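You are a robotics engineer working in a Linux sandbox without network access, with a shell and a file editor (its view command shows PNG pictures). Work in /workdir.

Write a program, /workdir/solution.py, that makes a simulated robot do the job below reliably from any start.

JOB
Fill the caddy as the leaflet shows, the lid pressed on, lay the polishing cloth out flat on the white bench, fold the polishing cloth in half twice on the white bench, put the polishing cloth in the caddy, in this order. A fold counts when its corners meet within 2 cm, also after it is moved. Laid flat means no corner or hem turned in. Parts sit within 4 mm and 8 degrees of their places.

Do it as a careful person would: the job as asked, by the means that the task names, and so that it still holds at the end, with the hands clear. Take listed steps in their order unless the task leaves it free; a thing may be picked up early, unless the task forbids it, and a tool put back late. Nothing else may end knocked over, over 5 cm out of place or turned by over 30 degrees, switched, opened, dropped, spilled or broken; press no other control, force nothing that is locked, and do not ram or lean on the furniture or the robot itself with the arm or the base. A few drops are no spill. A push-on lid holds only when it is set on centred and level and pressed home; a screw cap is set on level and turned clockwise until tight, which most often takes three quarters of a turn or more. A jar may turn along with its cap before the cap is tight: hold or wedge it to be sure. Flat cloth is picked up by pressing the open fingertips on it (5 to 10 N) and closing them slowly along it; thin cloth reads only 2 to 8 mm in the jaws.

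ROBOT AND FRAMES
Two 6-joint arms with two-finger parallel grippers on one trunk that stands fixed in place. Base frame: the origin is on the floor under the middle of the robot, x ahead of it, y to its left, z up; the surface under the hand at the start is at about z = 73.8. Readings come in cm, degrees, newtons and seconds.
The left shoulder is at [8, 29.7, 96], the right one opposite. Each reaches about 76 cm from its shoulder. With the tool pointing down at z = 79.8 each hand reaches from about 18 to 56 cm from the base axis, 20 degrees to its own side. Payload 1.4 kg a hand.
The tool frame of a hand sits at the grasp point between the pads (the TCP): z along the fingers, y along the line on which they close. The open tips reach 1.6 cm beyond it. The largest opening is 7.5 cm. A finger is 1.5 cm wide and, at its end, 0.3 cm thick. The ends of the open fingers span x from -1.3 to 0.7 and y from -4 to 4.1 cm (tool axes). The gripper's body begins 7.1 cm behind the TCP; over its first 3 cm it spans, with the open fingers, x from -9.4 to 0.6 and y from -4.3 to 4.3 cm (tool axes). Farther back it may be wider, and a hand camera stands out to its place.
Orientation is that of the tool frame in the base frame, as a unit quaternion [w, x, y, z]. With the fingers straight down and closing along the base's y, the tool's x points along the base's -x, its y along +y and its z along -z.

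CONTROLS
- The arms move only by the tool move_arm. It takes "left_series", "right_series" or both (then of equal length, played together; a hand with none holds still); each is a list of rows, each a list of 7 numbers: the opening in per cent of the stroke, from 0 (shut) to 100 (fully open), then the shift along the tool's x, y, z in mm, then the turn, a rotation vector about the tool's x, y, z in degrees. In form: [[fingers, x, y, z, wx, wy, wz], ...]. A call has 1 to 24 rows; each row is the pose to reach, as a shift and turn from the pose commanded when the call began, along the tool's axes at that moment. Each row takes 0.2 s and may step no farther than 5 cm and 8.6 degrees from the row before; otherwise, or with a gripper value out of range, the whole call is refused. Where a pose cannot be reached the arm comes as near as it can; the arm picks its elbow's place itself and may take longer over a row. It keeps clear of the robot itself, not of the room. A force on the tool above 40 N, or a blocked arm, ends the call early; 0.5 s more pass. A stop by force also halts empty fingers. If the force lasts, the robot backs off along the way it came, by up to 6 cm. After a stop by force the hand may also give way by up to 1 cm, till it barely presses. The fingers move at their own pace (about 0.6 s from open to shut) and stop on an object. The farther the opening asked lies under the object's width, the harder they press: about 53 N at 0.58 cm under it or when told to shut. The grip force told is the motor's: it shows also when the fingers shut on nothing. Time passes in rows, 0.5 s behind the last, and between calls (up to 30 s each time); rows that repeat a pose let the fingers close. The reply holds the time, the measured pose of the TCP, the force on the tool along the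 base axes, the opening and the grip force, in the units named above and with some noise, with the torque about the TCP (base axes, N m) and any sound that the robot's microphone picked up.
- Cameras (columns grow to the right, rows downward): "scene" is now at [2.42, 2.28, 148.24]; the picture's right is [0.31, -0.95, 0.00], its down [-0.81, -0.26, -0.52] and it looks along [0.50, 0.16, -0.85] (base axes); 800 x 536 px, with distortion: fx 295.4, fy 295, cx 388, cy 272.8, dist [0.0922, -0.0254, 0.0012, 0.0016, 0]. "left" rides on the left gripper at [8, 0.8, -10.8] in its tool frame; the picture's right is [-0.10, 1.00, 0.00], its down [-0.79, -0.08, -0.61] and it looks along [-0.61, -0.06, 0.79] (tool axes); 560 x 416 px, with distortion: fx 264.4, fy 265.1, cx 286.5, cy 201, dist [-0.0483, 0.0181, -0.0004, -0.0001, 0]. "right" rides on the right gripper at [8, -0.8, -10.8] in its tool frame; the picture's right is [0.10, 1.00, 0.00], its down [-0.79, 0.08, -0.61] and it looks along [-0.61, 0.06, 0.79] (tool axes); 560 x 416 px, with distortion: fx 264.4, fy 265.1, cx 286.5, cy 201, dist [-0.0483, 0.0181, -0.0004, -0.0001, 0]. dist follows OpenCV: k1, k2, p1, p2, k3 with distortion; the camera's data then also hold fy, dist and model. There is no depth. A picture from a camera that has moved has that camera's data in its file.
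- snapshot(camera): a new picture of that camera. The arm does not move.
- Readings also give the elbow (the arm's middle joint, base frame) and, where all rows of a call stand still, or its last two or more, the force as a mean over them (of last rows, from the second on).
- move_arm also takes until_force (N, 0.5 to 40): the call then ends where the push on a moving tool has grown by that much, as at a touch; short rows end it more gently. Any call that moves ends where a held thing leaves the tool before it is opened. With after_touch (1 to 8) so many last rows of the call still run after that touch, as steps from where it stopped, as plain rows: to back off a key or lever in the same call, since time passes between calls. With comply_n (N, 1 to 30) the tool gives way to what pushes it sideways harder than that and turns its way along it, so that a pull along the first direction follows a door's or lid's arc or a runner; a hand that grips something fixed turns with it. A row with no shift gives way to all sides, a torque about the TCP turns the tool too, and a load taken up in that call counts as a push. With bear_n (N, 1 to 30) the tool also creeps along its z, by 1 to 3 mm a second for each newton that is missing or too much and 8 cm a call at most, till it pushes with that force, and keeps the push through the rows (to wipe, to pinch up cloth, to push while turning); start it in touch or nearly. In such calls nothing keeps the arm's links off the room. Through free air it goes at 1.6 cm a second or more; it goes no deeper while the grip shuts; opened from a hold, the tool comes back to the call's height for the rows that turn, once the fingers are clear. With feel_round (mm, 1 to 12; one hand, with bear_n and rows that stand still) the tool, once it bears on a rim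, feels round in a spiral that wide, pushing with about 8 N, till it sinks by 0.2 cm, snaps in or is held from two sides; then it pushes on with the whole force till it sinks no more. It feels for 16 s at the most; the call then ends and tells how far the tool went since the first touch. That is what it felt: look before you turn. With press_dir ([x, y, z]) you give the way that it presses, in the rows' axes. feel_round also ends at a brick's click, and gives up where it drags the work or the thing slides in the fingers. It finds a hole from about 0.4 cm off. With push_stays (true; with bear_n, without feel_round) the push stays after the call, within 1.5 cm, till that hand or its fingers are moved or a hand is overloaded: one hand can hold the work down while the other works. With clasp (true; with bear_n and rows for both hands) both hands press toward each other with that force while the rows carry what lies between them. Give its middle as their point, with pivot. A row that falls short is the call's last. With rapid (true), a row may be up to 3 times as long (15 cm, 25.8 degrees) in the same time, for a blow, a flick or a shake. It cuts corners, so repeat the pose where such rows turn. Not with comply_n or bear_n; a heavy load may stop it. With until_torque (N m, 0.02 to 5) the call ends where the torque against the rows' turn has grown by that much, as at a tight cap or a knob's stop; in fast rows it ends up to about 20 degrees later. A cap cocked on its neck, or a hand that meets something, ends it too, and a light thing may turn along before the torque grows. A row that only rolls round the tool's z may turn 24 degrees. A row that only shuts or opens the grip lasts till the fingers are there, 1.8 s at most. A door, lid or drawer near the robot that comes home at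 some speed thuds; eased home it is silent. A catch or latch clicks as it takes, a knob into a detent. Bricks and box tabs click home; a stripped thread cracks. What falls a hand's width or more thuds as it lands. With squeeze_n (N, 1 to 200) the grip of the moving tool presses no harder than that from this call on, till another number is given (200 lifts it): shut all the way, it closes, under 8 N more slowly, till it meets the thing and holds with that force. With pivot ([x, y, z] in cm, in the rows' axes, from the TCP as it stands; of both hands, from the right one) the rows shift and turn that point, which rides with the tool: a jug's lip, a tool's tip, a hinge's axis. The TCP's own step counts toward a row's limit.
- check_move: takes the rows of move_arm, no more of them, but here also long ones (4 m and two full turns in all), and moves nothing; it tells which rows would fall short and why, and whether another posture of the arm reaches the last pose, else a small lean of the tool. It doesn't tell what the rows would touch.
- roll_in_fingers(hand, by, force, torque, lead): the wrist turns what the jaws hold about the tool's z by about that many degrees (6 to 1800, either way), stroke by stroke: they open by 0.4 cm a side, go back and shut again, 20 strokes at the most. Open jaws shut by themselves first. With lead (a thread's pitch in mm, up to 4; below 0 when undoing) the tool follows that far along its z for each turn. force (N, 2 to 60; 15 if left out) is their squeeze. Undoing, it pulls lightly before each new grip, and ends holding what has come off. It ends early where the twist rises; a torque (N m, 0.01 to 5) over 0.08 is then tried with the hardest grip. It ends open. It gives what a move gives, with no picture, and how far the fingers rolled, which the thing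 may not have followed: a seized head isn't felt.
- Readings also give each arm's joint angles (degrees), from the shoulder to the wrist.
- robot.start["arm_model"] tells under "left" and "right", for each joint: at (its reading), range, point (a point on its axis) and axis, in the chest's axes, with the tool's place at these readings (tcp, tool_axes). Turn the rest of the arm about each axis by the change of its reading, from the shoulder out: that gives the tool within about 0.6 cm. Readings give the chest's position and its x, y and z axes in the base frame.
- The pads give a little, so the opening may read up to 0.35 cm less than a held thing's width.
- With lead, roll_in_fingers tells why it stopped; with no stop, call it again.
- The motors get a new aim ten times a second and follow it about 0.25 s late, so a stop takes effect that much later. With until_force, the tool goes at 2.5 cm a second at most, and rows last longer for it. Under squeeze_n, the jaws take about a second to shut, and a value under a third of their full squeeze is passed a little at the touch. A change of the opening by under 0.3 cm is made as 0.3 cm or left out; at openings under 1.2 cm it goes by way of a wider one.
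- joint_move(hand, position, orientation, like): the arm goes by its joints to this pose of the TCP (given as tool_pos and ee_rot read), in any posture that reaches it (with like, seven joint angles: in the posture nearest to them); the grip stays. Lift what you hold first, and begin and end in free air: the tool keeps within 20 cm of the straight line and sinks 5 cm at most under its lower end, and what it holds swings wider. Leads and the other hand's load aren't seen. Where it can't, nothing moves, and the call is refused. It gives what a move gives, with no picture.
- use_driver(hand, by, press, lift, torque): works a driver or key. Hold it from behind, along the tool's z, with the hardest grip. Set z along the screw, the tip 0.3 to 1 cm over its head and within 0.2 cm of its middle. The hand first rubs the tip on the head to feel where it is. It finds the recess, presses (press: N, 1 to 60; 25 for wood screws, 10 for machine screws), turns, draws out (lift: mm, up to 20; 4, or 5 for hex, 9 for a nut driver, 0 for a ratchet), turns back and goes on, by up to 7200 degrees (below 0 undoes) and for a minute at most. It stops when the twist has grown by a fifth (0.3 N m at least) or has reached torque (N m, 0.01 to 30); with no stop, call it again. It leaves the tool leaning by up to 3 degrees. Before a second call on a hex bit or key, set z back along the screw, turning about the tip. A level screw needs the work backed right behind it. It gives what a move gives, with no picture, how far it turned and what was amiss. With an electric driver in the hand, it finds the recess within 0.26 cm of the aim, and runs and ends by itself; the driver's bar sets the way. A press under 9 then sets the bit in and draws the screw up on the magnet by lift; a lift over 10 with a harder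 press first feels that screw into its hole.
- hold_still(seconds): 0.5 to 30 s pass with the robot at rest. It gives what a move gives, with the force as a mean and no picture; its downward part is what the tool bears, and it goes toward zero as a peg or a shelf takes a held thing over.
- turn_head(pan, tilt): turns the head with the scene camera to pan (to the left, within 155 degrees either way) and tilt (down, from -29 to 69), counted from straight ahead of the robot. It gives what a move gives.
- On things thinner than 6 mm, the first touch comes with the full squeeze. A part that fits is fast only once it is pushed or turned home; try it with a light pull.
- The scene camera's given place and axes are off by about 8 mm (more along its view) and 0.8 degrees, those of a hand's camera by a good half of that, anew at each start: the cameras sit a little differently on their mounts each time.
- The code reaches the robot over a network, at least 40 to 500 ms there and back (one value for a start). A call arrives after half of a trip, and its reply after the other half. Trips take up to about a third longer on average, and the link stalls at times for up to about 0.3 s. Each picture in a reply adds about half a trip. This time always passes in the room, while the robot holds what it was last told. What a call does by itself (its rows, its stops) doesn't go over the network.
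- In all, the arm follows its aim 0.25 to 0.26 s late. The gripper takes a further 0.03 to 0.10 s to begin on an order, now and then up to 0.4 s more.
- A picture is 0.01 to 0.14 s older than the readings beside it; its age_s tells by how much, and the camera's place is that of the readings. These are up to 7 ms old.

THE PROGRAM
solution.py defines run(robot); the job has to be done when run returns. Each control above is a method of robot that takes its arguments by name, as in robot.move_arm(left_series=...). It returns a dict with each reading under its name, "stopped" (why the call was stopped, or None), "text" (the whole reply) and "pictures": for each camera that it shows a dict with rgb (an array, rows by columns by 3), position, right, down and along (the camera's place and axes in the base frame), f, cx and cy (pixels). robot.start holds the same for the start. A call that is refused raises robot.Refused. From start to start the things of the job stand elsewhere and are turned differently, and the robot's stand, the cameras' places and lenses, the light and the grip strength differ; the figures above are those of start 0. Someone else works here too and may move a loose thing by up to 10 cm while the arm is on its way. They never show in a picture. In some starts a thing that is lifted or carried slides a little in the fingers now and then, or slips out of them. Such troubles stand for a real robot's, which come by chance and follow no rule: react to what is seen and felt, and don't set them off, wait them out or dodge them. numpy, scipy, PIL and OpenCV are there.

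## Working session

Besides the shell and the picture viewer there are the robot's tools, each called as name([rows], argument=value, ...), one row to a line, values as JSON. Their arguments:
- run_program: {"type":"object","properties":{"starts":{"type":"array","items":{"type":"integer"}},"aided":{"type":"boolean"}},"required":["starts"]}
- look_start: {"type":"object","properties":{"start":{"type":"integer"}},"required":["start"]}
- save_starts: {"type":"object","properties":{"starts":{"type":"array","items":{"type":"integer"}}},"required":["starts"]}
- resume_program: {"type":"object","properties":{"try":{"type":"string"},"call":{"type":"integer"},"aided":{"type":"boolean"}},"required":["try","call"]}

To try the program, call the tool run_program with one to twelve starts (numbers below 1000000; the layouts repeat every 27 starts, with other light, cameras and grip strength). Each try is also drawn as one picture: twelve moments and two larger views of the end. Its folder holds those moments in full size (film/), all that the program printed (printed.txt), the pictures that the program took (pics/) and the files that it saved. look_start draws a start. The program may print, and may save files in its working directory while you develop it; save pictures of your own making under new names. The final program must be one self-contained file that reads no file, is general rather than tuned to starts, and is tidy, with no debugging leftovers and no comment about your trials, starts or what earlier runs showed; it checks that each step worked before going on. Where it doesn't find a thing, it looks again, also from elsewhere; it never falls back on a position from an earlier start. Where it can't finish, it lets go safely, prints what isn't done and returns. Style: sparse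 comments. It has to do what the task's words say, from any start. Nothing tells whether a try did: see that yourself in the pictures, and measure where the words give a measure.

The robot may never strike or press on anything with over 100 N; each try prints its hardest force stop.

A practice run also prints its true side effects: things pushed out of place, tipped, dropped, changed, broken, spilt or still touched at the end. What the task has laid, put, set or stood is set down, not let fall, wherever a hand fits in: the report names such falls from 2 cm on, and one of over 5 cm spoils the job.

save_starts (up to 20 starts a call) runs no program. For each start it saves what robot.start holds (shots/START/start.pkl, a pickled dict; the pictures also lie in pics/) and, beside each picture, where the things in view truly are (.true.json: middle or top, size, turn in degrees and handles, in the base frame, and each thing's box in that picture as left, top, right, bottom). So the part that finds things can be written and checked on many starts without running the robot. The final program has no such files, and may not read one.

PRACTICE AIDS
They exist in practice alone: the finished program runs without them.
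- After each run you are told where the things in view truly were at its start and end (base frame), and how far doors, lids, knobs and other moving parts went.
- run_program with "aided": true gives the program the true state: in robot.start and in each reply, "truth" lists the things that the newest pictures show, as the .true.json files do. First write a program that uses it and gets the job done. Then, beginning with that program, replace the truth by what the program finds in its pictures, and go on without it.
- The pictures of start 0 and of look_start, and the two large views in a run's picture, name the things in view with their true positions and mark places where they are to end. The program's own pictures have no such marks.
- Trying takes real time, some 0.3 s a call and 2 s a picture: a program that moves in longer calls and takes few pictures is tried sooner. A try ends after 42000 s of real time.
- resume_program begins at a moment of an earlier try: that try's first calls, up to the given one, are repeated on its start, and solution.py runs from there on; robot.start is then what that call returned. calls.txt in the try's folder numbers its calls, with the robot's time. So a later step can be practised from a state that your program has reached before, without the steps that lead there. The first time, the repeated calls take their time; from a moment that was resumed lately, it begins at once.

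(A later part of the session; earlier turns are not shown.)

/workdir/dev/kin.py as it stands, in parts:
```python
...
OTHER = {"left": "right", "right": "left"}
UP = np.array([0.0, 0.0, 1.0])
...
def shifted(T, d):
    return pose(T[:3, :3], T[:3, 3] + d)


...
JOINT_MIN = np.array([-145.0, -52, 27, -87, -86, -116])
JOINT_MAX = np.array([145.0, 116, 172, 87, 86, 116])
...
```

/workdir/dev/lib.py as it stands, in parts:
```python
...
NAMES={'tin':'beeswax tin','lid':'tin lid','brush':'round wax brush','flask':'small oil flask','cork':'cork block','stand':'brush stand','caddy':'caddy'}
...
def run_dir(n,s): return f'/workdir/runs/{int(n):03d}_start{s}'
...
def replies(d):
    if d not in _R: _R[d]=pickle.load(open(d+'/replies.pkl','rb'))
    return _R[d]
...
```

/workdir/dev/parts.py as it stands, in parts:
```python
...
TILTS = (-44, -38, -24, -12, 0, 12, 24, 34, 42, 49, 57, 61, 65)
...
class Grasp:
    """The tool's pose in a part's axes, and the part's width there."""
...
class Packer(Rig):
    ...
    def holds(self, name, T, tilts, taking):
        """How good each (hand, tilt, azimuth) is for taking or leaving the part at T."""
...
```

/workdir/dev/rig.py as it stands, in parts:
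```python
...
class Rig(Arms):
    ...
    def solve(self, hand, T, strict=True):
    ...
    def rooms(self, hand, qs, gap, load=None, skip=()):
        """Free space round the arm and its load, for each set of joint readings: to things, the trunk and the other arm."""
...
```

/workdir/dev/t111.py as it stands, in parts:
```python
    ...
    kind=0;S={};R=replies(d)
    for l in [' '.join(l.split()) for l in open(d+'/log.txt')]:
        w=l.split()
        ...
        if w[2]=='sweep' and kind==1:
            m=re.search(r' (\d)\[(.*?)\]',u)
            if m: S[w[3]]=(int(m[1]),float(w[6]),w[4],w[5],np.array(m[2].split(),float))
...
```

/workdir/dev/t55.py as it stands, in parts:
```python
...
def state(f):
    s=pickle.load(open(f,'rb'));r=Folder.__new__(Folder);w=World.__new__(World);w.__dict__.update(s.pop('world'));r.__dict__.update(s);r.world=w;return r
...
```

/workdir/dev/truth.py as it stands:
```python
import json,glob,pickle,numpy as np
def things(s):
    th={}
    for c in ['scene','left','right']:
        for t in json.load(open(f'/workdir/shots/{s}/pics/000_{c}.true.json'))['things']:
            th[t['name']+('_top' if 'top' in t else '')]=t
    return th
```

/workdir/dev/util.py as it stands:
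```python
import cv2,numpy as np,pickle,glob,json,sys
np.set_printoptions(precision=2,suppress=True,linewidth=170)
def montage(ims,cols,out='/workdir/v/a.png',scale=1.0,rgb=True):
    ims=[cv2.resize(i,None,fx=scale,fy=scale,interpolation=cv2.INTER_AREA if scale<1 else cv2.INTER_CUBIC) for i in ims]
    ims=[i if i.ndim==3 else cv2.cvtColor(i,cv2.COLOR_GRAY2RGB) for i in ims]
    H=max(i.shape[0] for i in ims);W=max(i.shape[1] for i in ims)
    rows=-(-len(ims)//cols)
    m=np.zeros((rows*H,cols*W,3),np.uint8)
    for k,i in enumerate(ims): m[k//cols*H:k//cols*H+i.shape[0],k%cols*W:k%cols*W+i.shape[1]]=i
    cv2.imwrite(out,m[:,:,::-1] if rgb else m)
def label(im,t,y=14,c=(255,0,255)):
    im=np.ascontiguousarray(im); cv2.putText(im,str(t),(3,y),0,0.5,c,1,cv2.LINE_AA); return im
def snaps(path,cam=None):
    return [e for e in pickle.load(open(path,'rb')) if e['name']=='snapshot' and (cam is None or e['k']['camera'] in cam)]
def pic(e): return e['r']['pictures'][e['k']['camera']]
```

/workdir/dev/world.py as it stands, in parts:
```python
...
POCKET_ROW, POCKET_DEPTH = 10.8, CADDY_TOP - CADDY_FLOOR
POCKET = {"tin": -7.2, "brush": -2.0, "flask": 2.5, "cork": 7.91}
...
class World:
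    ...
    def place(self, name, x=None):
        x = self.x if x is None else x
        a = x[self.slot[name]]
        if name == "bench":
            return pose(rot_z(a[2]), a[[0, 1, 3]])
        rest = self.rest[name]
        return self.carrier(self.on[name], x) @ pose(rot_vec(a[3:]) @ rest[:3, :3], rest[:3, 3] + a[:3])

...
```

run_program(starts=[240,241,242,243,244,245,246,247,248,249,250,251], aided=true)

```text
start 240: the program ran to its end; ended at 485 s after 332 calls; force stops 0; side effects: none; picture: runs/137_start240/film.png
truly, at the start (base frame, cm): caddy middle [55.7, -30.8, 74.5], turned -94.0 degrees; beeswax tin middle [62.5, 6.9, 75.2], turned -14.0 degrees; round wax brush middle [51.8, 1.2, 78.5], turned 156.0 degrees; small oil flask middle [45.8, 6.7, 77.2], turned -110.0 degrees; cork block middle [42.5, -6.4, 75.4], turned -166.0 degrees; tin lid middle [60.6, -3.2, 73.6], turned 165.0 degrees; polishing cloth middle [38.9, 26.7, 75.1], its own corners [[41.6, 23.4, 73.1], [46.4, 29.5, 75.3], [38.6, 29.1, 79.7], [26.7, 23.9, 73.1]], 22% lying open; white bench top [62.0, 0.2, 73.0], turned -88.0 degrees; caddy top [51.7, -30.5, 73.6], turned -94.0 degrees; brush stand middle [55.6, -13.1, 74.2], turned -88.0 degrees
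truly, at the end (base frame, cm): caddy middle [55.7, -30.8, 74.5], turned -94.0 degrees; beeswax tin middle [67.1, -24.6, 75.8], turned -74.0 degrees; round wax brush middle [66.5, -29.6, 79.1], turned 121.0 degrees; small oil flask middle [66.2, -34.2, 77.8], turned -105.0 degrees; cork block middle [65.7, -39.5, 76.0], turned 86.0 degrees; tin lid middle [67.1, -24.6, 77.7], turned 131.0 degrees; polishing cloth middle [38.9, 26.7, 75.1], its own corners [[41.6, 23.4, 73.1], [46.4, 29.5, 75.3], [38.6, 29.1, 79.7], [26.7, 23.9, 73.1]], 22% lying open; white bench top [62.0, 0.2, 73.0], turned -88.0 degrees; caddy top [51.7, -30.5, 73.6], turned -94.0 degrees
The cloth is put away, but its corners may be over 2 cm apart.
19:the tin wasn't where it had been seen tin@85 lid@114 brush@165 flask@196 291:the cork didn't go into its pocket cork@330 MEET [ 8.1 14.6] all 20.6 xy 20.5 real 572s

start 241: the program ran to its end; ended at 466 s after 266 calls; force stops 0; side effects: none; picture: runs/137_start241/film.png
truly, at the start (base frame, cm): caddy middle [56.7, -15.1, 76.3], turned -68.0 degrees; beeswax tin middle [48.3, 16.2, 77.0], turned -92.0 degrees; round wax brush middle [50.4, 2.0, 80.3], turned -82.0 degrees; small oil flask middle [54.3, 26.4, 78.9], turned 85.0 degrees; cork block middle [59.0, 13.9, 77.2], turned -178.0 degrees; tin lid middle [40.1, 27.3, 75.3], turned -63.0 degrees; polishing cloth middle [35.0, 41.9, 76.6], its own corners [[38.8, 39.8, 74.9], [42.4, 46.5, 76.2], [33.4, 44.5, 80.5], [24.6, 34.9, 74.9]], 25% lying open; white bench top [62.0, 17.4, 74.8], turned -76.0 degrees; caddy top [53.0, -16.6, 75.4], turned -68.0 degrees; brush stand middle [58.4, 3.1, 76.0], turned -76.0 degrees
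truly, at the end (base frame, cm): caddy middle [57.0, -15.0, 76.3], turned -68.0 degrees; beeswax tin middle [64.5, -4.4, 77.6], turned -121.0 degrees; round wax brush middle [66.2, -9.2, 80.9], turned -100.0 degrees; small oil flask middle [68.0, -13.4, 79.5], turned 74.0 degrees; cork block middle [69.9, -18.6, 77.8], turned 112.0 degrees; tin lid middle [64.5, -4.4, 79.5], turned -103.0 degrees; polishing cloth middle [35.0, 41.9, 76.6], its own corners [[38.8, 39.8, 74.9], [42.4, 46.5, 76.2], [33.4, 44.5, 80.5], [24.6, 34.9, 74.9]], 25% lying open; white bench top [62.0, 17.4, 74.8], turned -76.0 degrees; caddy top [53.2, -16.5, 75.4], turned -68.0 degrees
The cloth is put away, but its corners may be over 2 cm apart.
tin@68 lid@97 brush@168 flask@222 cork@263 MEET [ 7.7 14.2] all 21.3 xy 21.2 real 497s

start 242: the program ran to its end; ended at 563 s after 321 calls; force stops 0; side effects: none; picture: runs/137_start242/film.png
truly, at the start (base frame, cm): caddy middle [3.4, -59.9, 75.9], turned -136.0 degrees; beeswax tin middle [47.2, -44.2, 76.6], turned -123.0 degrees; round wax brush middle [37.4, -64.0, 79.9], turned -67.0 degrees; small oil flask middle [17.6, -36.0, 78.5], turned 114.0 degrees; cork block middle [34.4, -42.5, 76.8], turned 29.0 degrees; tin lid middle [36.6, -56.4, 74.9], turned -136.0 degrees; polishing cloth middle [49.6, -17.1, 77.0], its own corners [[49.1, -22.8, 74.5], [57.4, -24.6, 75.6], [53.0, -13.2, 77.2], [39.8, -9.6, 74.5]], 19% lying open; white bench top [38.7, -53.9, 74.4], turned -144.0 degrees
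truly, at the end (base frame, cm): caddy middle [3.4, -59.9, 75.9], turned -136.0 degrees; beeswax tin middle [16.0, -62.7, 77.2], turned -170.0 degrees; round wax brush middle [12.2, -66.3, 80.5], turned -106.0 degrees; small oil flask middle [17.6, -36.0, 78.5], turned 114.0 degrees; cork block middle [34.4, -42.5, 76.8], turned 29.0 degrees; tin lid middle [16.0, -62.7, 79.1], turned 118.0 degrees; polishing cloth middle [49.6, -17.1, 77.0], its own corners [[49.1, -22.8, 74.5], [57.4, -24.6, 75.6], [53.0, -13.2, 77.2], [39.8, -9.6, 74.5]], 19% lying open; white bench top [38.7, -53.9, 74.4], turned -144.0 degrees; caddy top [0.6, -57.0, 75.0], turned -136.0 degrees; leaflet middle [41.7, -79.0, 87.7], turned -146.0 degrees
Stopped, as the flask isn't in its place. Not packed: flask, cork, cloth.
tin@45 lid@72 155:the brush didn't go into its pocket brush@248 251:the flask has moved 257:the flask has moved 263:the flask has moved 269:the flask has moved 275:the flask has moved 281:the flask has moved 287:the flask has moved 293:the flask has moved 299:the flask has moved 305:the flask has moved 311:the flask has moved 317:the flask has moved MEET [ 8.6 13.9] all 23.2 xy 23.1 real 624s

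start 243: the program ran to its end; ended at 267 s after 190 calls; force stops 0; side effects: none; picture: runs/137_start243/film.png
truly, at the start (base frame, cm): caddy middle [46.2, -12.1, 74.5], turned -82.0 degrees; beeswax tin middle [56.1, 29.7, 75.2], turned 144.0 degrees; round wax brush middle [44.3, 9.9, 78.5], turned -113.0 degrees; small oil flask middle [62.3, 19.0, 77.2], turned -163.0 degrees; cork block middle [32.2, 19.9, 75.4], turned 8.0 degrees; tin lid middle [47.4, 19.7, 73.6], turned -8.0 degrees; polishing cloth middle [40.2, 47.3, 75.1], its own corners [[43.9, 43.3, 73.1], [48.3, 48.9, 74.9], [37.1, 49.9, 77.9], [27.5, 44.0, 73.1]], 22% lying open; white bench top [57.0, 19.7, 73.0], turned -81.0 degrees; caddy top [42.2, -12.6, 73.6], turned -82.0 degrees; brush stand middle [52.2, 5.8, 74.2], turned -81.0 degrees
truly, at the end (base frame, cm): caddy middle [46.2, -12.1, 74.5], turned -82.0 degrees; beeswax tin middle [55.8, -3.5, 75.8], turned 110.0 degrees; round wax brush middle [56.5, -8.6, 79.1], turned -127.0 degrees; small oil flask middle [57.3, -13.1, 77.8], turned -147.0 degrees; cork block middle [58.0, -18.4, 76.0], turned -84.0 degrees; tin lid middle [55.8, -3.5, 77.7], turned -22.0 degrees; polishing cloth middle [40.2, 47.3, 75.1], its own corners [[43.9, 43.3, 73.1], [48.3, 48.9, 74.9], [37.1, 49.9, 77.9], [27.5, 44.0, 73.1]], 22% lying open; white bench top [57.0, 19.7, 73.0], turned -81.0 degrees; caddy top [42.2, -12.6, 73.6], turned -82.0 degrees
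The cloth is put away, but its corners may be over 2 cm apart.
tin@38 lid@75 brush@107 flask@157 cork@188 MEET [ 7.3 12.2] all 21.4 xy 21.4 real 318s

start 244: the program ran to its end; ended at 186 s after 152 calls; force stops 0; side effects: none; picture: runs/137_start244/film.png
truly, at the start (base frame, cm): caddy middle [57.6, -25.3, 76.5], turned 84.0 degrees; beeswax tin middle [39.9, 17.4, 77.2], turned 6.0 degrees; round wax brush middle [66.3, 0.0, 80.5], turned 35.0 degrees; small oil flask middle [38.0, -6.7, 79.1], turned 163.0 degrees; cork block middle [42.2, 6.4, 77.4], turned 29.0 degrees; tin lid middle [54.7, 7.5, 75.5], turned -123.0 degrees; polishing cloth middle [43.7, 34.3, 77.4], its own corners [[47.2, 31.8, 75.1], [53.9, 35.9, 76.7], [45.5, 39.7, 76.9], [31.7, 33.5, 75.1]], 21% lying open; white bench top [63.7, 6.3, 75.0], turned -85.0 degrees; caddy top [61.6, -25.8, 75.6], turned 84.0 degrees; brush stand middle [63.5, -3.5, 76.2], turned -76.0 degrees
truly, at the end (base frame, cm): caddy middle [58.6, -25.3, 76.5], turned 84.0 degrees; beeswax tin middle [47.1, -31.3, 77.8], turned -60.0 degrees; round wax brush middle [48.1, -26.2, 81.1], turned 9.0 degrees; small oil flask middle [48.2, -21.8, 79.7], turned -173.0 degrees; cork block middle [48.7, -16.3, 78.0], turned -96.0 degrees; tin lid middle [47.1, -31.3, 79.7], turned -160.0 degrees; polishing cloth middle [43.7, 34.3, 77.4], its own corners [[47.2, 31.8, 75.1], [53.9, 35.9, 76.7], [45.5, 39.7, 76.9], [31.7, 33.5, 75.1]], 21% lying open; white bench top [63.7, 6.3, 75.0], turned -85.0 degrees; caddy top [62.6, -25.7, 75.6], turned 84.0 degrees
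The cloth is put away, but its corners may be over 2 cm apart.
tin@38 lid@67 brush@99 flask@122 cork@150 MEET [ 8.  15.2] all 22.4 xy 22.3 real 249s

start 245: the program ran to its end; ended at 194 s after 155 calls; force stops 0; side effects: none; picture: runs/137_start245/film.png
truly, at the start (base frame, cm): caddy middle [26.8, -52.5, 75.9], turned 68.0 degrees; beeswax tin middle [38.2, -18.4, 76.6], turned -167.0 degrees; round wax brush middle [53.4, -19.3, 79.9], turned 17.0 degrees; small oil flask middle [28.1, -30.6, 78.6], turned 9.0 degrees; cork block middle [41.6, -31.0, 76.8], turned -120.0 degrees; tin lid middle [34.0, -8.0, 75.0], turned 152.0 degrees; polishing cloth middle [53.7, 6.4, 76.6], its own corners [[54.5, 0.0, 74.5], [61.5, 0.0, 75.9], [57.8, 9.8, 75.4], [43.5, 9.5, 74.5]], 19% lying open; white bench top [52.1, -30.3, 74.4], turned -122.0 degrees; caddy top [30.5, -54.0, 75.0], turned 68.0 degrees; brush stand middle [39.3, -37.7, 75.6], turned -122.0 degrees
truly, at the end (base frame, cm): caddy middle [26.7, -52.5, 75.9], turned 68.0 degrees; beeswax tin middle [14.1, -55.3, 77.2], turned 111.0 degrees; round wax brush middle [16.0, -50.2, 80.5], turned -14.0 degrees; small oil flask middle [17.6, -46.2, 79.2], turned 16.0 degrees; cork block middle [19.6, -41.1, 77.4], turned -112.0 degrees; tin lid middle [14.1, -55.3, 79.1], turned 40.0 degrees; polishing cloth middle [53.7, 6.4, 76.6], its own corners [[54.5, 0.0, 74.5], [61.5, 0.0, 75.9], [57.8, 9.8, 75.4], [43.5, 9.5, 74.5]], 19% lying open; white bench top [52.1, -30.3, 74.4], turned -122.0 degrees; caddy top [30.4, -54.0, 75.0], turned 68.0 degrees; sawdust sack middle [-10.1, -81.7, 83.6]; black bag middle [-29.1, -73.3, 80.8]; base block middle [-45.7, -74.2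, 89.6], turned -96.0 degrees; base block middle [-46.0, -74.3, 86.4], turned -95.0 degrees; base block middle [-46.4, -74.5, 83.2], turned -100.0 degrees; base block middle [-46.7, -74.6, 80.0], turned -93.0 degrees
The cloth is put away, but its corners may be over 2 cm apart.
tin@34 lid@60 brush@84 flask@119 cork@153 MEET [ 7.1 14.3] all 20.4 xy 20.4 real 260s

start 246: the program ran to its end; ended at 281 s after 174 calls; force stops 0; side effects: none; picture: runs/137_start246/film.png
truly, at the start (base frame, cm): caddy middle [38.9, -30.1, 75.2], turned -96.0 degrees; beeswax tin middle [38.7, -8.6, 75.9], turned 177.0 degrees; round wax brush middle [37.3, -0.1, 79.2], turned -103.0 degrees; small oil flask middle [54.3, -4.5, 77.8], turned -39.0 degrees; cork block middle [45.6, -13.1, 76.1], turned -171.0 degrees; tin lid middle [63.9, 1.7, 74.2], turned 84.0 degrees; polishing cloth middle [48.8, 32.1, 75.8], its own corners [[54.7, 28.9, 73.8], [58.0, 35.3, 74.7], [48.8, 36.9, 78.0], [39.2, 24.1, 73.8]], 19% lying open; white bench top [60.6, -2.1, 73.7], turned -96.0 degrees; caddy top [34.9, -29.7, 74.3], turned -96.0 degrees; brush stand middle [52.3, -14.2, 74.9], turned -96.0 degrees
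truly, at the end (base frame, cm): caddy middle [38.9, -30.1, 75.2], turned -96.0 degrees; beeswax tin middle [50.3, -24.0, 76.5], turned 124.0 degrees; round wax brush middle [49.9, -29.1, 79.8], turned -171.0 degrees; small oil flask middle [49.5, -33.7, 78.4], turned -14.0 degrees; cork block middle [49.0, -39.0, 76.7], turned 85.0 degrees; tin lid middle [50.3, -24.0, 78.4], turned 78.0 degrees; polishing cloth middle [48.8, 32.1, 75.8], its own corners [[54.7, 28.9, 73.8], [58.0, 35.3, 74.7], [48.8, 36.9, 78.0], [39.2, 24.1, 73.8]], 19% lying open; white bench top [60.6, -2.1, 73.7], turned -96.0 degrees; caddy top [34.9, -29.7, 74.3], turned -96.0 degrees
The cloth is put away, but its corners may be over 2 cm apart.
20:the tin wasn't where it had been seen tin@42 lid@66 85:the place for the brush wasn't reached brush@114 flask@146 cork@172 MEET [16.2  9.9] all 21.9 xy 21.9 real 325s

start 247: the program ran to its end; ended at 206 s after 137 calls; force stops 0; side effects: none; picture: runs/137_start247/film.png
truly, at the start (base frame, cm): caddy middle [43.0, -33.7, 74.9], turned -100.0 degrees; beeswax tin middle [32.7, -2.9, 75.6], turned -146.0 degrees; round wax brush middle [33.4, 7.2, 78.9], turned 91.0 degrees; small oil flask middle [59.5, 1.8, 77.5], turned -46.0 degrees; cork block middle [51.6, -3.2, 75.8], turned 156.0 degrees; tin lid middle [61.3, -7.7, 73.9], turned 1.0 degrees; polishing cloth middle [48.0, 27.1, 75.5], its own corners [[50.8, 25.7, 73.5], [57.2, 31.7, 75.0], [47.4, 32.2, 76.5], [33.8, 25.1, 73.5]], 27% lying open; white bench top [59.0, -2.8, 73.4], turned -95.0 degrees; caddy top [39.1, -32.9, 74.0], turned -100.0 degrees; brush stand middle [51.0, -15.2, 74.6], turned -95.0 degrees; leaflet middle [77.3, -15.7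, 86.6], turned -90.0 degrees
truly, at the end (base frame, cm): caddy middle [43.0, -33.7, 74.9], turned -101.0 degrees; beeswax tin middle [55.0, -28.6, 76.2], turned 164.0 degrees; round wax brush middle [54.0, -33.6, 79.5], turned 30.0 degrees; small oil flask middle [53.2, -38.2, 78.1], turned -28.0 degrees; cork block middle [52.1, -43.4, 76.4], turned -101.0 degrees; tin lid middle [55.0, -28.6, 78.1], turned -21.0 degrees; polishing cloth middle [48.0, 27.1, 75.5], its own corners [[50.8, 25.7, 73.5], [57.2, 31.7, 75.0], [47.4, 32.2, 76.5], [33.8, 25.1, 73.5]], 27% lying open; white bench top [59.0, -2.8, 73.4], turned -95.0 degrees; caddy top [39.1, -32.9, 74.0], turned -101.0 degrees
The cloth is put away, but its corners may be over 2 cm apart.
tin@34 lid@55 brush@77 flask@100 cork@135 MEET [ 8.9 15.6] all 24.4 xy 24.3 real 252s

start 248: the program ran to its end; ended at 231 s after 150 calls; force stops 0; side effects: none; picture: runs/137_start248/film.png
truly, at the start (base frame, cm): caddy middle [41.3, -33.6, 75.8], turned 82.0 degrees; beeswax tin middle [36.0, -6.9, 76.5], turned -151.0 degrees; round wax brush middle [48.0, -3.4, 79.8], turned -29.0 degrees; small oil flask middle [54.6, -7.8, 78.4], turned 40.0 degrees; cork block middle [49.5, 14.8, 76.7], turned 135.0 degrees; tin lid middle [58.4, 6.0, 74.8], turned -155.0 degrees; polishing cloth middle [47.6, 24.6, 76.1], its own corners [[51.6, 23.0, 74.3], [56.2, 28.1, 76.2], [45.0, 24.9, 78.6], [37.8, 20.8, 74.3]], 24% lying open; white bench top [57.1, -2.8, 74.3], turned -97.0 degrees; caddy top [45.3, -34.2, 74.8], turned 82.0 degrees; brush stand middle [48.7, -14.9, 75.5], turned -97.0 degrees; leaflet middle [75.6, -11.3, 87.5], turned -98.0 degrees
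truly, at the end (base frame, cm): caddy middle [41.3, -33.6, 75.8], turned 81.0 degrees; beeswax tin middle [29.4, -39.0, 77.1], turned 130.0 degrees; round wax brush middle [30.4, -34.0, 80.4], turned -107.0 degrees; small oil flask middle [31.1, -29.5, 79.0], turned -48.0 degrees; cork block middle [31.8, -24.1, 77.3], turned 81.0 degrees; tin lid middle [29.4, -39.0, 78.9], turned 116.0 degrees; polishing cloth middle [47.6, 24.6, 76.1], its own corners [[51.6, 23.0, 74.3], [56.2, 28.1, 76.2], [45.0, 24.9, 78.6], [37.8, 20.8, 74.3]], 24% lying open; white bench top [57.1, -2.8, 74.3], turned -97.0 degrees; caddy top [45.3, -34.2, 74.8], turned 81.0 degrees
The cloth is put away, but its corners may be over 2 cm apart.
tin@37 lid@64 brush@93 flask@118 cork@147 MEET [7.1 9.3] all 19.9 xy 19.8 real 275s

start 249: the program ran to its end; ended at 362 s after 289 calls; force stops 0; side effects: none; picture: runs/137_start249/film.png
truly, at the start (base frame, cm): caddy middle [42.1, -34.1, 74.6], turned -96.0 degrees; beeswax tin middle [48.1, -5.6, 75.3], turned -134.0 degrees; round wax brush middle [56.7, -18.3, 78.6], turned -132.0 degrees; small oil flask middle [51.2, 5.2, 77.3], turned -85.0 degrees; cork block middle [43.8, 12.0, 75.5], turned 31.0 degrees; tin lid middle [32.5, -0.6, 73.7], turned 1.0 degrees; polishing cloth middle [42.6, 23.7, 75.2], its own corners [[46.3, 20.9, 73.2], [51.5, 28.2, 73.3], [40.1, 24.1, 78.6], [31.4, 19.8, 73.2]], 26% lying open; white bench top [59.1, -6.8, 73.1], turned -102.0 degrees; caddy top [38.1, -33.7, 73.7], turned -96.0 degrees; brush stand middle [49.6, -18.1, 74.3], turned -102.0 degrees
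truly, at the end (base frame, cm): caddy middle [42.1, -34.1, 74.6], turned -96.0 degrees; beeswax tin middle [53.7, -28.0, 75.9], turned 159.0 degrees; round wax brush middle [53.1, -33.2, 79.2], turned -82.0 degrees; small oil flask middle [52.7, -37.7, 77.9], turned -41.0 degrees; cork block middle [52.0, -43.0, 76.1], turned 84.0 degrees; tin lid middle [53.7, -28.0, 77.8], turned -14.0 degrees; polishing cloth middle [42.6, 23.7, 75.2], its own corners [[46.3, 20.9, 73.2], [51.5, 28.2, 73.3], [40.1, 24.1, 78.6], [31.4, 19.8, 73.2]], 26% lying open; white bench top [59.1, -6.8, 73.1], turned -102.0 degrees; caddy top [38.1, -33.7, 73.7], turned -96.0 degrees
The cloth is put away, but its corners may be over 2 cm apart.
tin@51 lid@86 88:the brush wasn't where it had been seen brush@135 flask@158 247:the cork didn't go into its pocket cork@287 MEET [ 9.  11.1] all 21.8 xy 21.8 real 436s

start 250: the program ran to its end; ended at 366 s after 260 calls; force stops 0; side effects: none; picture: runs/137_start250/film.png
truly, at the start (base frame, cm): caddy middle [52.6, -18.3, 75.3], turned -96.0 degrees; beeswax tin middle [61.0, 22.5, 76.0], turned 18.0 degrees; round wax brush middle [63.4, 15.0, 79.3], turned 146.0 degrees; small oil flask middle [53.5, 7.9, 78.0], turned -13.0 degrees; cork block middle [45.1, 14.4, 76.2], turned -10.0 degrees; tin lid middle [53.1, 30.2, 74.4], turned -84.0 degrees; polishing cloth middle [38.9, 42.1, 76.2], its own corners [[42.2, 38.3, 73.9], [48.1, 46.8, 74.7], [40.7, 46.5, 78.2], [27.1, 41.1, 74.0]], 20% lying open; white bench top [60.2, 15.0, 73.8], turned -82.0 degrees; caddy top [48.6, -18.0, 74.4], turned -96.0 degrees; brush stand middle [55.3, 1.1, 75.0], turned -82.0 degrees
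truly, at the end (base frame, cm): caddy middle [52.5, -18.4, 75.3], turned -96.0 degrees; beeswax tin middle [63.9, -12.2, 76.6], turned -38.0 degrees; round wax brush middle [64.0, -17.5, 80.0], turned 95.0 degrees; small oil flask middle [63.0, -22.0, 78.6], turned 1.0 degrees; cork block middle [62.5, -27.2, 76.8], turned -96.0 degrees; tin lid middle [63.9, -12.2, 78.5], turned -150.0 degrees; polishing cloth middle [38.9, 42.1, 76.2], its own corners [[42.2, 38.3, 73.9], [48.1, 46.8, 74.7], [40.7, 46.5, 78.2], [27.1, 41.1, 74.0]], 20% lying open; white bench top [60.2, 15.0, 73.8], turned -82.0 degrees; caddy top [48.6, -18.0, 74.4], turned -96.0 degrees
The cloth is put away, but its corners may be over 2 cm apart.
tin@66 lid@128 150:the place for the brush wasn't reached brush@188 flask@207 cork@258 MEET [10.4 15.2] all 21.8 xy 21.8 real 430s

start 251: the program ran to its end; ended at 222 s after 171 calls; force stops 0; side effects: none; picture: runs/137_start251/film.png
truly, at the start (base frame, cm): caddy middle [43.3, -35.8, 75.8], turned 95.0 degrees; beeswax tin middle [40.4, -9.2, 76.5], turned -154.0 degrees; round wax brush middle [62.6, -11.0, 79.8], turned -18.0 degrees; small oil flask middle [43.5, -20.6, 78.4], turned 171.0 degrees; cork block middle [62.1, 7.3, 76.7], turned 7.0 degrees; tin lid middle [54.2, 1.4, 74.8], turned 74.0 degrees; polishing cloth middle [45.7, 29.8, 76.3], its own corners [[49.3, 26.7, 74.3], [53.8, 34.4, 77.4], [46.0, 34.9, 75.5], [32.7, 26.7, 74.3]], 24% lying open; white bench top [60.1, -1.3, 74.3], turned -88.0 degrees; caddy top [47.2, -35.4, 74.8], turned 95.0 degrees; brush stand middle [53.6, -14.5, 75.5], turned -88.0 degrees; leaflet middle [77.6, -17.3, 87.5], turned -88.0 degrees
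truly, at the end (base frame, cm): caddy middle [44.3, -36.4, 75.8], turned 95.0 degrees; beeswax tin middle [34.1, -44.5, 77.1], turned 151.0 degrees; round wax brush middle [33.7, -39.3, 80.4], turned -85.0 degrees; small oil flask middle [33.3, -34.9, 79.0], turned -145.0 degrees; cork block middle [32.9, -29.6, 77.3], turned -85.0 degrees; tin lid middle [34.1, -44.5, 78.9], turned 9.0 degrees; polishing cloth middle [45.7, 29.8, 76.3], its own corners [[49.3, 26.7, 74.3], [53.8, 34.4, 77.4], [46.0, 34.9, 75.5], [32.7, 26.7, 74.3]], 24% lying open; white bench top [60.1, -1.3, 74.3], turned -88.0 degrees; caddy top [48.3, -36.1, 74.8], turned 95.0 degrees
The cloth is put away, but its corners may be over 2 cm apart.
tin@37 lid@67 brush@107 flask@127 cork@168 MEET [ 9.4 15.7] all 22.7 xy 22.5 real 279s
```

```bash
cd /workdir/dev; ./lg 137 242 248 264 zzz 150 | head -50; echo; ./lg 137 240 200 292 zzz 120 | grep "align\|PLAN\|obs.*cork\|!" | sed -n 1,48p
```

```text
248 328s obs right caddy 0.95 err [-0.03 -0.71 -0.07]
248 328s obs right brush 0.64 err [ 0.07 -0.66 -0.06]
248 328s align brush seated [-0.01 0.04 0.01 0.87 -0.51 70. ]
248 328s STAGE brush
248 328s PLAN flask -6.17 right -44 20 300 False
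248 328s route right 46 0.30 [ 2.6 -1.15]
249 336s follow r n22 [ 0.09 -0.45 0.14 -0.06 0.28 -0.05] 
250 336s obs right flask 0.89 err [-0.45 -0.5 0.08]
251 338s ! {'right': "row 1 (row 1: the arm would meet the robot's body; short by 1.2 cm and 1.0 degrees)"}
251 338s follow r n3 [-0.19 -4.18 -1.52 4.93 0.16 -0.3 ] short: row 1 (row 1: the arm would meet the robot's body; short by 1.2 cm and 1.0 degre
251 338s SLIP the flask has moved
251 338s route right 25 0.30 [-1.06 2.6 ]
252 343s follow r n23 [ 0.75 0.04 0.19 -0.19 -0.66 -0.3 ] 
254 344s track None caddy 0.35 [ 17.43 -75.85 74.43] False
254 344s track None flask 0.29 [-13.45 -58.23 74.43] False
254 344s track None cork 0.81 [ 34.23 -42.95 74.43] False
254 344s obs None cork 0.86 err [-0.14 -0.46 0.01]
254 344s track None stand 0.40 [ 11.85 -71.94 74.43] False
254 344s PLAN flask -7.93 right -44 20 300 False
254 344s route right 25 0.30 [ 2.6 -1.4]
255 356s follow r n21 [-0.29 0.39 -0.07 -0. 0.13 -0.05] 
256 356s obs right flask 0.93 err [-0.49 -0.47 0.08]
257 357s follow r n3 [-0.37 -3.96 -1.24 5.48 0.12 -0.12] short: row 1 (row 1: the arm would meet the robot's body; short by 1.6 cm and 1.0 degre
257 357s SLIP the flask has moved
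257 357s route right 25 0.30 [-1.45 2.6 ]
258 362s follow r n23 [ 1.24 0.79 -0.7 0.9 -1.17 -0.69] 
260 363s track None caddy 0.79 [ 3.15 -60.56 74.43] False
260 363s obs None caddy 0.89 err [-0.14 -0.71 0.03]
260 363s track None flask 0.28 [-13.41 -58.26 74.43] False
260 363s track None cork 0.83 [ 34.25 -42.97 74.43] False
260 363s obs None cork 0.88 err [-0.15 -0.48 0. ]
260 363s track None stand 0.39 [ 24.13 -83.64 74.43] False
260 363s PLAN flask -9.17 right -44 20 300 False
260 363s route right 26 0.30 [ 2.6 -1.45]
261 375s follow r n22 [-0.12 0.41 0.24 -0.24 0.15 -0.26] 
262 375s obs right flask 0.94 err [-0.5 -0.44 0.07]
263 376s ! {'right': "row 1 (row 1: the arm would meet the robot's body; short by 1.6 cm and 1.0 degrees)"}
263 376s follow r n3 [-0.23 -3.99 -0.81 5.18 0.12 -0.35] short: row 1 (row 1: the arm would meet the robot's body; short by 1.6 cm and 1.0 degre
263 376s SLIP the flask has moved
263 376s route right 25 0.30 [-1.61 2.6 ]
264 382s follow r n23 [ 1.04 0.8 -1.31 1.44 -1.11 -0.14] 

200 310s obs right cork 0.79 err [-0.74 0.62 0.69]
204 316s obs right cork 0.87 err [-0.71 0.6 0.83]
207 324s obs right cork 0.83 err [-0.87 -0.24 0.51]
209 326s obs right cork 0.77 err [-0.66 -0.19 0.61]
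209 326s align cork [-0.3 0.06 0.29 0.17 -0.19 0.57]
211 328s obs right cork 0.78 err [-0.7 -0.22 0.65]
211 328s align cork [-0.2 -0. 0.02 -0.02 -0.1 0.4 ]
213 330s obs right cork 0.76 err [-0.64 -0.17 0.61]
213 330s align cork [ 0.08 -0.14 -0.32 -0.37 0.04 0.23]
215 332s obs right cork 0.78 err [-0.64 -0.16 0.75]
215 332s align cork [ 0.09 -0.18 -0.27 -0.39 -0.13 0.4 ]
217 334s obs right cork 0.77 err [-0.69 -0.05 0.71]
217 334s align cork [ 0.13 0.02 -0.17 0.11 -0.14 0.17]
219 336s obs right cork 0.78 err [-0.72 -0.01 0.7 ]
219 336s align cork [ 0.14 -0.11 -0.15 -0.2 -0.13 0.02]
221 338s obs right cork 0.76 err [-0.7 0.02 0.7 ]
221 338s align cork [ 0.12 0.22 0.45 0.28 -0.02 0.03]
223 341s obs right cork 0.83 err [-0.69 -0.03 0.52]
223 341s align cork in [ 0.11 0.15 2.33 0.02 -0.07 -0.17]
225 343s obs right cork 0.81 err [-0.62 0.01 0.58]
225 343s align cork in [ 0.09 0.18 2.34 0.22 -0.05 0.05]
228 346s obs right cork 0.76 err [-0.68 -0.15 0.89]
230 349s obs right cork 0.80 err [-0.71 0.03 0.62]
230 349s align cork [ 0.08 0.15 0.57 0.18 -0.02 0.09]
232 351s obs right cork 0.77 err [-0.64 -0.09 0.68]
232 351s align cork [ 0.06 0.05 -0.16 0.04 -0.04 -0.24]
234 353s obs right cork 0.79 err [-0.66 0.04 0.63]
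234 353s align cork in [ 0.07 0.24 2.36 0.41 -0.04 -0.09]
236 355s obs right cork 0.75 err [-0.6 -0. 0.63]
236 355s align cork in [ 0.09 0.4 2.35 0.7 -0.03 -0.09]
239 359s obs right cork 0.74 err [-0.66 -0.02 0.99]
241 361s obs right cork 0.72 err [-0.77 -0.09 0.62]
241 361s align cork [-0.06 -0.03 0.06 -0.01 0.01 0.14]
243 363s obs right cork 0.73 err [-0.68 -0.22 0.74]
243 363s align cork [-0.02 0.11 0.06 0.06 -0.02 0.02]
245 365s obs right cork 0.74 err [-0.67 -0.05 0.89]
245 365s align cork [ 0.04 -0.06 -0.19 -0.14 -0.22 -0.14]
247 367s obs right cork 0.76 err [-0.77 -0.13 0.52]
247 367s align cork in [ 0.06 0.02 2.34 0.08 -0.13 -0.07]
249 370s obs right cork 0.73 err [-0.62 -0.05 0.63]
249 370s align cork in [ 0.08 0.31 2.34 0.62 -0.14 -0.02]
252 373s obs right cork 0.80 err [-0.68 0. 0.98]
254 375s obs right cork 0.73 err [-0.67 -0.08 0.63]
254 375s align cork [ 0.03 0.18 0.25 0.15 -0.02 0.01]
256 377s obs right cork 0.70 err [-0.68 -0.12 0.86]
256 377s align cork [ 0.04 0.17 0.29 0.17 -0.04 -0.06]
258 379s obs right cork 0.73 err [-0.7 -0.1 0.79]
258 379s align cork [ 0.02 -0.02 -0.03 -0.14 0.04 -0.13]
```

```bash
cd /workdir/dev; ./lg 137 242 248 330 zzz 150 | grep PLAN; cat > t114.py <<'E'
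from lib import *
from t55 import state
np.set_printoptions(precision=1,suppress=True,linewidth=220)
r=state(run_dir(137,242)+'/state_brush.pkl')
T=r.world.place('flask');print(T[:3,3],{n:r.world.place(n)[:3,3] for n in r.world.on})
r.mishaps=[]
print({k:round(v,1) for k,v in r.holds('flask',T,TILTS,True).items()})
for hand in ['left']:
  for az in range(0,360,10):
    for tilt in (34,42,49,57,61):
        g=Grasp('flask',az,tilt);tool=T@g.T;qs=[r.solve(hand,shifted(tool,UP*z)) for z in (-.5,4)]
        if qs[0] is not None: print(hand,az,tilt,qs[0],r.rooms(hand,[r.solve(hand,tool,False)],g.opening,skip=['flask',OTHER[hand]]))
print(JOINT_MIN,JOINT_MAX)
E
python t114.py; grep -n "SHELF" kin.py body.py world.py | head
```

```text
248 328s PLAN flask -6.17 right -44 20 300 False
254 344s PLAN flask -7.93 right -44 20 300 False
260 363s PLAN flask -9.17 right -44 20 300 False
266 383s PLAN flask -10.22 right -44 20 300 False
272 402s PLAN flask -11.37 right -44 20 300 False
278 421s PLAN flask -12.34 right -44 20 300 False
284 440s PLAN flask -13.36 right -44 20 300 False
290 460s PLAN flask -14.43 right -44 20 300 False
296 480s PLAN flask -15.53 right -44 20 300 False
302 499s PLAN flask -16.61 right -44 20 300 False
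308 519s PLAN flask -17.40 right -44 20 300 False
314 539s PLAN flask -18.58 right -44 20 300 False
[ 17.4 -36.5  74.3] {'leaflet': array([ 37.7, -72. ,  74.3]), 'tin': array([ 16.1, -63.4,  74.9]), 'lid': array([ 16. , -63.3,  78.6]), 'flask': array([ 17.4, -36.5,  74.3]), 'cork': array([ 34.3, -42.9,  74.3]), 'stand': array([ 24. , -56.3,  74.3]), 'caddy': array([  3.4, -60.6,  74.3]), 'brush': array([ 12.3, -67. ,  74.9])}
{('right', -44, 0): np.float64(-4.2), ('right', -44, 10): np.float64(-3.7), ('right', -44, 20): np.float64(-3.6), ('right', -44, 350): np.float64(-5.0)}
left 240 57 [-72.6  82.3  28.2  23.4 -38.2  30.7] [[ 2.4 -2.2  8. ]]
left 240 61 [-71.9  77.9  40.1  11.6 -40.6  28.4] [[ 1.3 -2.   8. ]]
left 250 57 [-74.1  73.2  47.9   7.6 -29.4  21.5] [[ 2.4 -2.8  8. ]]
left 250 61 [-73.6  71.4  55.   -1.8 -31.3  19.7] [[ 1.3 -2.6  8. ]]
left 260 49 [-76.8  76.   37.5  19.9 -17.3  15.7] [[ 2.6 -3.3  8. ]]
left 260 57 [-76.   69.3  56.8  -0.7 -19.9  13.6] [[ 2.4 -3.   8. ]]
left 260 61 [-75.7  68.   62.9  -9.6 -21.1  12.4] [[ 1.3 -3.1  8. ]]
left 270 49 [-78.5  72.9  44.1  14.5  -8.6   7.6] [[ 2.6 -3.3  8. ]]
left 270 57 [-78.1  67.3  61.4  -5.1  -9.9   6.5] [[ 2.4 -3.5  8. ]]
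left 270 61 [-77.9  66.2  67.2 -13.8 -10.5   5.9] [[ 1.3 -3.7  8. ]]
left 280 49 [-80.3  72.   46.   13.    0.2  -0.2] [[ 2.6 -3.8  8. ]]
left 280 57 [-80.3  66.7  62.8  -6.5   0.3  -0.2] [[ 2.4 -4.3  8. ]]
left 280 61 [-80.3  65.6  68.5 -15.1   0.3  -0.2] [[ 1.3 -4.8  8. ]]
left 290 49 [-82.1  73.   43.9  14.7   9.1  -8. ] [[ 2.6 -4.6  8. ]]
left 290 57 [-82.5  67.4  61.2  -5.   10.5  -6.9] [[ 2.4 -5.3  8. ]]
left 290 61 [-82.8  66.3  67.  -13.7  11.1  -6.3] [[ 1.3 -5.6  8. ]]
left 300 49 [-83.8  76.3  36.9  20.4  17.8 -16.2] [[ 2.6 -4.6  8. ]]
left 300 57 [-84.6  69.5  56.5  -0.4  20.5 -14. ] [[ 2.4 -5.6  8. ]]
left 300 61 [-85.   68.1  62.6  -9.3  21.7 -12.8] [[ 1.3 -6.2  8. ]]
left 310 57 [-86.5  73.5  47.2   8.2  29.9 -22. ] [[ 2.4 -5.6  8. ]]
left 310 61 [-87.   71.6  54.4  -1.2  31.8 -20.1] [[ 1.3 -6.2  8. ]]
left 320 61 [-88.7  78.5  38.9  12.6  41.1 -28.9] [[ 1.3 -6.2  8. ]]
[-145.  -52.   27.  -87.  -86. -116.] [145. 116. 172.  87.  86. 116.]
body.py:16:SHELF = Box([23.5, 81, 4])
body.py:17:SHELF_AT = np.array([3.5, 0, 85.6])
```

View /workdir/runs/137_start242/film.png

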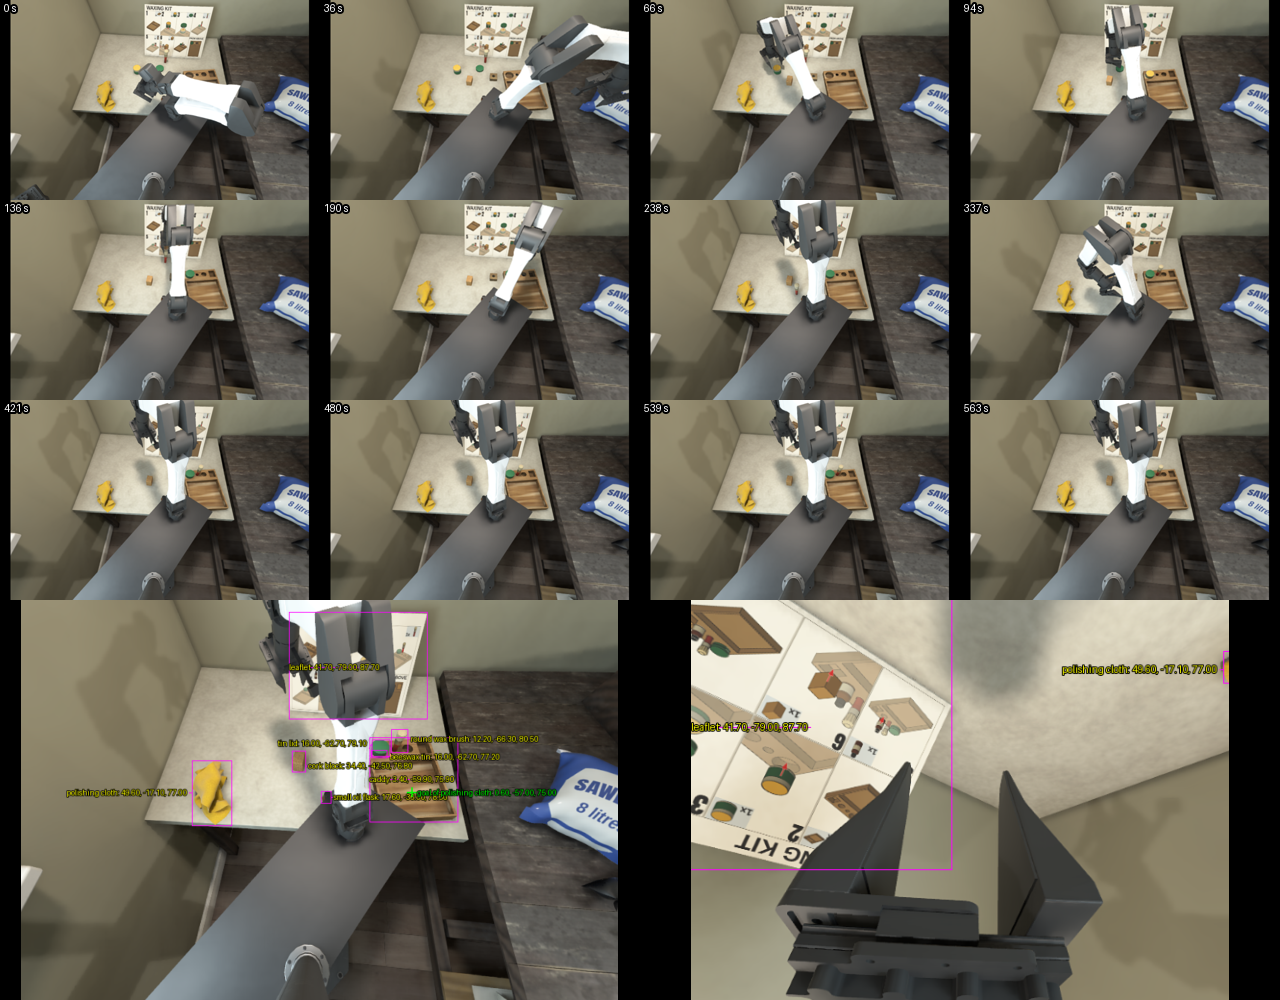

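```bash
cd /workdir/dev; cat > t115.py <<'E'
from lib import *
import lib,re
np.set_printoptions(precision=2,suppress=True,linewidth=220)
for a in sys.argv[1:]:
    n,s,name=a.split(':');d=run_dir(n,s);R=replies(d);print(a)
    for l in open(d+'/log.txt'):
        w=l.split()
        if len(w)>4 and w[2]=='PLAN' and w[3]==name: print(l.strip())
        if len(w)>4 and w[2]=='align' and w[3]==name:
            k=int(w[0]);t=R[k][2]['truth'];t={x['name']+('_top' if 'top' in x else ''):x for x in (t['things'] if isinstance(t,dict) else t)}
            if NAMES[name] not in t or 'caddy' not in t: continue
            c=t['caddy'];C=R[k][2]['view']['things']['caddy']
            p=C[:3,:3].T@(np.array(t[NAMES[name]]['centre'])-c['centre'])-[POCKET[name],POCKET_ROW,0]
            e=np.array(re.search(r'\[(.*?)\]',l)[1].split(),float)
            if w[4]=='in' and last[0]!='in': print(k,'before',last[1],'true',last[2],'in',e[:3],'true',p[:2])
            last=(w[4],e[:2],p[:2])
E
python t115.py 137:240:cork 137:249:cork 137:242:brush 137:241:brush
```

```text
137:240:cork
196 303s PLAN cork -3.02 right 34 90 0 False
223 before [0.12 0.22] true [0.17 0.06] in [0.11 0.15 2.33] true [ 0.18 -0.04]
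234 before [0.06 0.05] true [ 0.09 -0.15] in [0.07 0.24 2.36] true [0.18 0.06]
247 before [ 0.04 -0.06] true [ 0.08 -0.14] in [0.06 0.02 2.34] true [ 0.08 -0.14]
260 before [ 0.02 -0.02] true [ 0.08 -0.14] in [0.06 0.25 2.32] true [0.06 0.06]
271 before [-0.03 -0.02] true [ 0.08 -0.14] in [-0.    0.05  2.38] true [ 0.08 -0.14]
288 before [0.02 0.02] true [ 0.06 -0.13] in [0.02 0.04 2.38] true [ 0.07 -0.23]
302 436s PLAN cork -3.51 right 34 270 -180 False
324 before [-0.02  0.01] true [-0.06 -0.22] in [-0.09 -0.08  2.01] true [ 0.04 -0.21]
137:249:cork
158 220s PLAN cork -3.57 right 24 0 180 False
181 before [-0.01 -0.1 ] true [0.05 0.13] in [ 0.03 -0.06  2.16] true [-0.05  0.12]
190 before [0.01 0.04] true [-0.03  0.02] in [-0.07 -0.12  2.2 ] true [0.04 0.13]
199 before [0.05 0.03] true [-0.05  0.02] in [0.01 0.11 2.19] true [-0.03 -0.08]
216 before [ 0.04 -0.09] true [-0.07  0.13] in [ 0.03 -0.1   2.18] true [-0.07  0.13]
225 before [-0.06  0.  ] true [0.04 0.05] in [-0.06  0.05  2.2 ] true [0.04 0.04]
244 before [-0.02 -0.03] true [0.04 0.04] in [-0.05 -0.29  2.37] true [0.01 0.25]
259 323s PLAN cork -0.74 right -12 180 -180 False
281 before [-0.07 -0.02] true [-0.04  0.02] in [-0.11 -0.09  1.95] true [-0.04  0.11]
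137:242:brush
72 125s PLAN brush -0.15 right 12 310 -250 False
91 before [ 0.   -0.07] true [0.34 0.42] in [ 0.07 -0.11  2.54] true [0.33 0.42]
106 before [ 0.04 -0.08] true [0.25 0.34] in [-0.07  0.03  2.41] true [0.18 0.13]
117 before [-0.02  0.07] true [0.19 0.13] in [ 0.08 -0.09  2.35] true [0.2  0.27]
130 before [-0.02  0.05] true [0.19 0.13] in [-0.01  0.02  2.33] true [0.2  0.13]
139 before [-0.03 -0.04] true [0.2  0.13] in [-0.06  0.03  2.37] true [0.2  0.13]
152 before [0.05 0.03] true [0.13 0.2 ] in [ 0.08 -0.01  2.3 ] true [0.2  0.27]
167 238s PLAN brush -0.11 right 0 310 -290 False
185 before [0.07 0.01] true [0.39 0.2 ] in [ 0.14 -0.    2.64] true [0.45 0.27]
196 before [ 0.01 -0.04] true [0.48 0.14] in [ 0.2  -0.03  2.53] true [0.61 0.28]
209 before [ 0.03 -0.04] true [0.53 0.21] in [-0.04 -0.05  2.49] true [0.46 0.13]
222 before [-0.03 -0.02] true [0.47 0.14] in [ 0.16 -0.02  2.42] true [0.53 0.21]
233 before [ 0.05 -0.01] true [0.47 0.28] in [ 0.11 -0.03  2.47] true [0.54 0.21]
244 before [0.03 0.  ] true [0.4  0.21] in [-0.19  0.08  1.71] true [0.33 0.13]
137:241:brush
97 161s PLAN brush -1.75 right 42 40 50 False
115 before [ 0.01 -0.08] true [-0.22  0.25] in [0.01 0.03 1.51] true [-0.21  0.25]
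121 200s PLAN brush -2.37 right 49 40 50 False
143 before [-0.01  0.03] true [-0.36  0.5 ] in [0.82 0.66 2.77] true [-0.3   1.23]
162 before [-0.05 -0.1 ] true [-0.25  0.47] in [-0.01  0.    1.83] true [-0.26  0.47]
```

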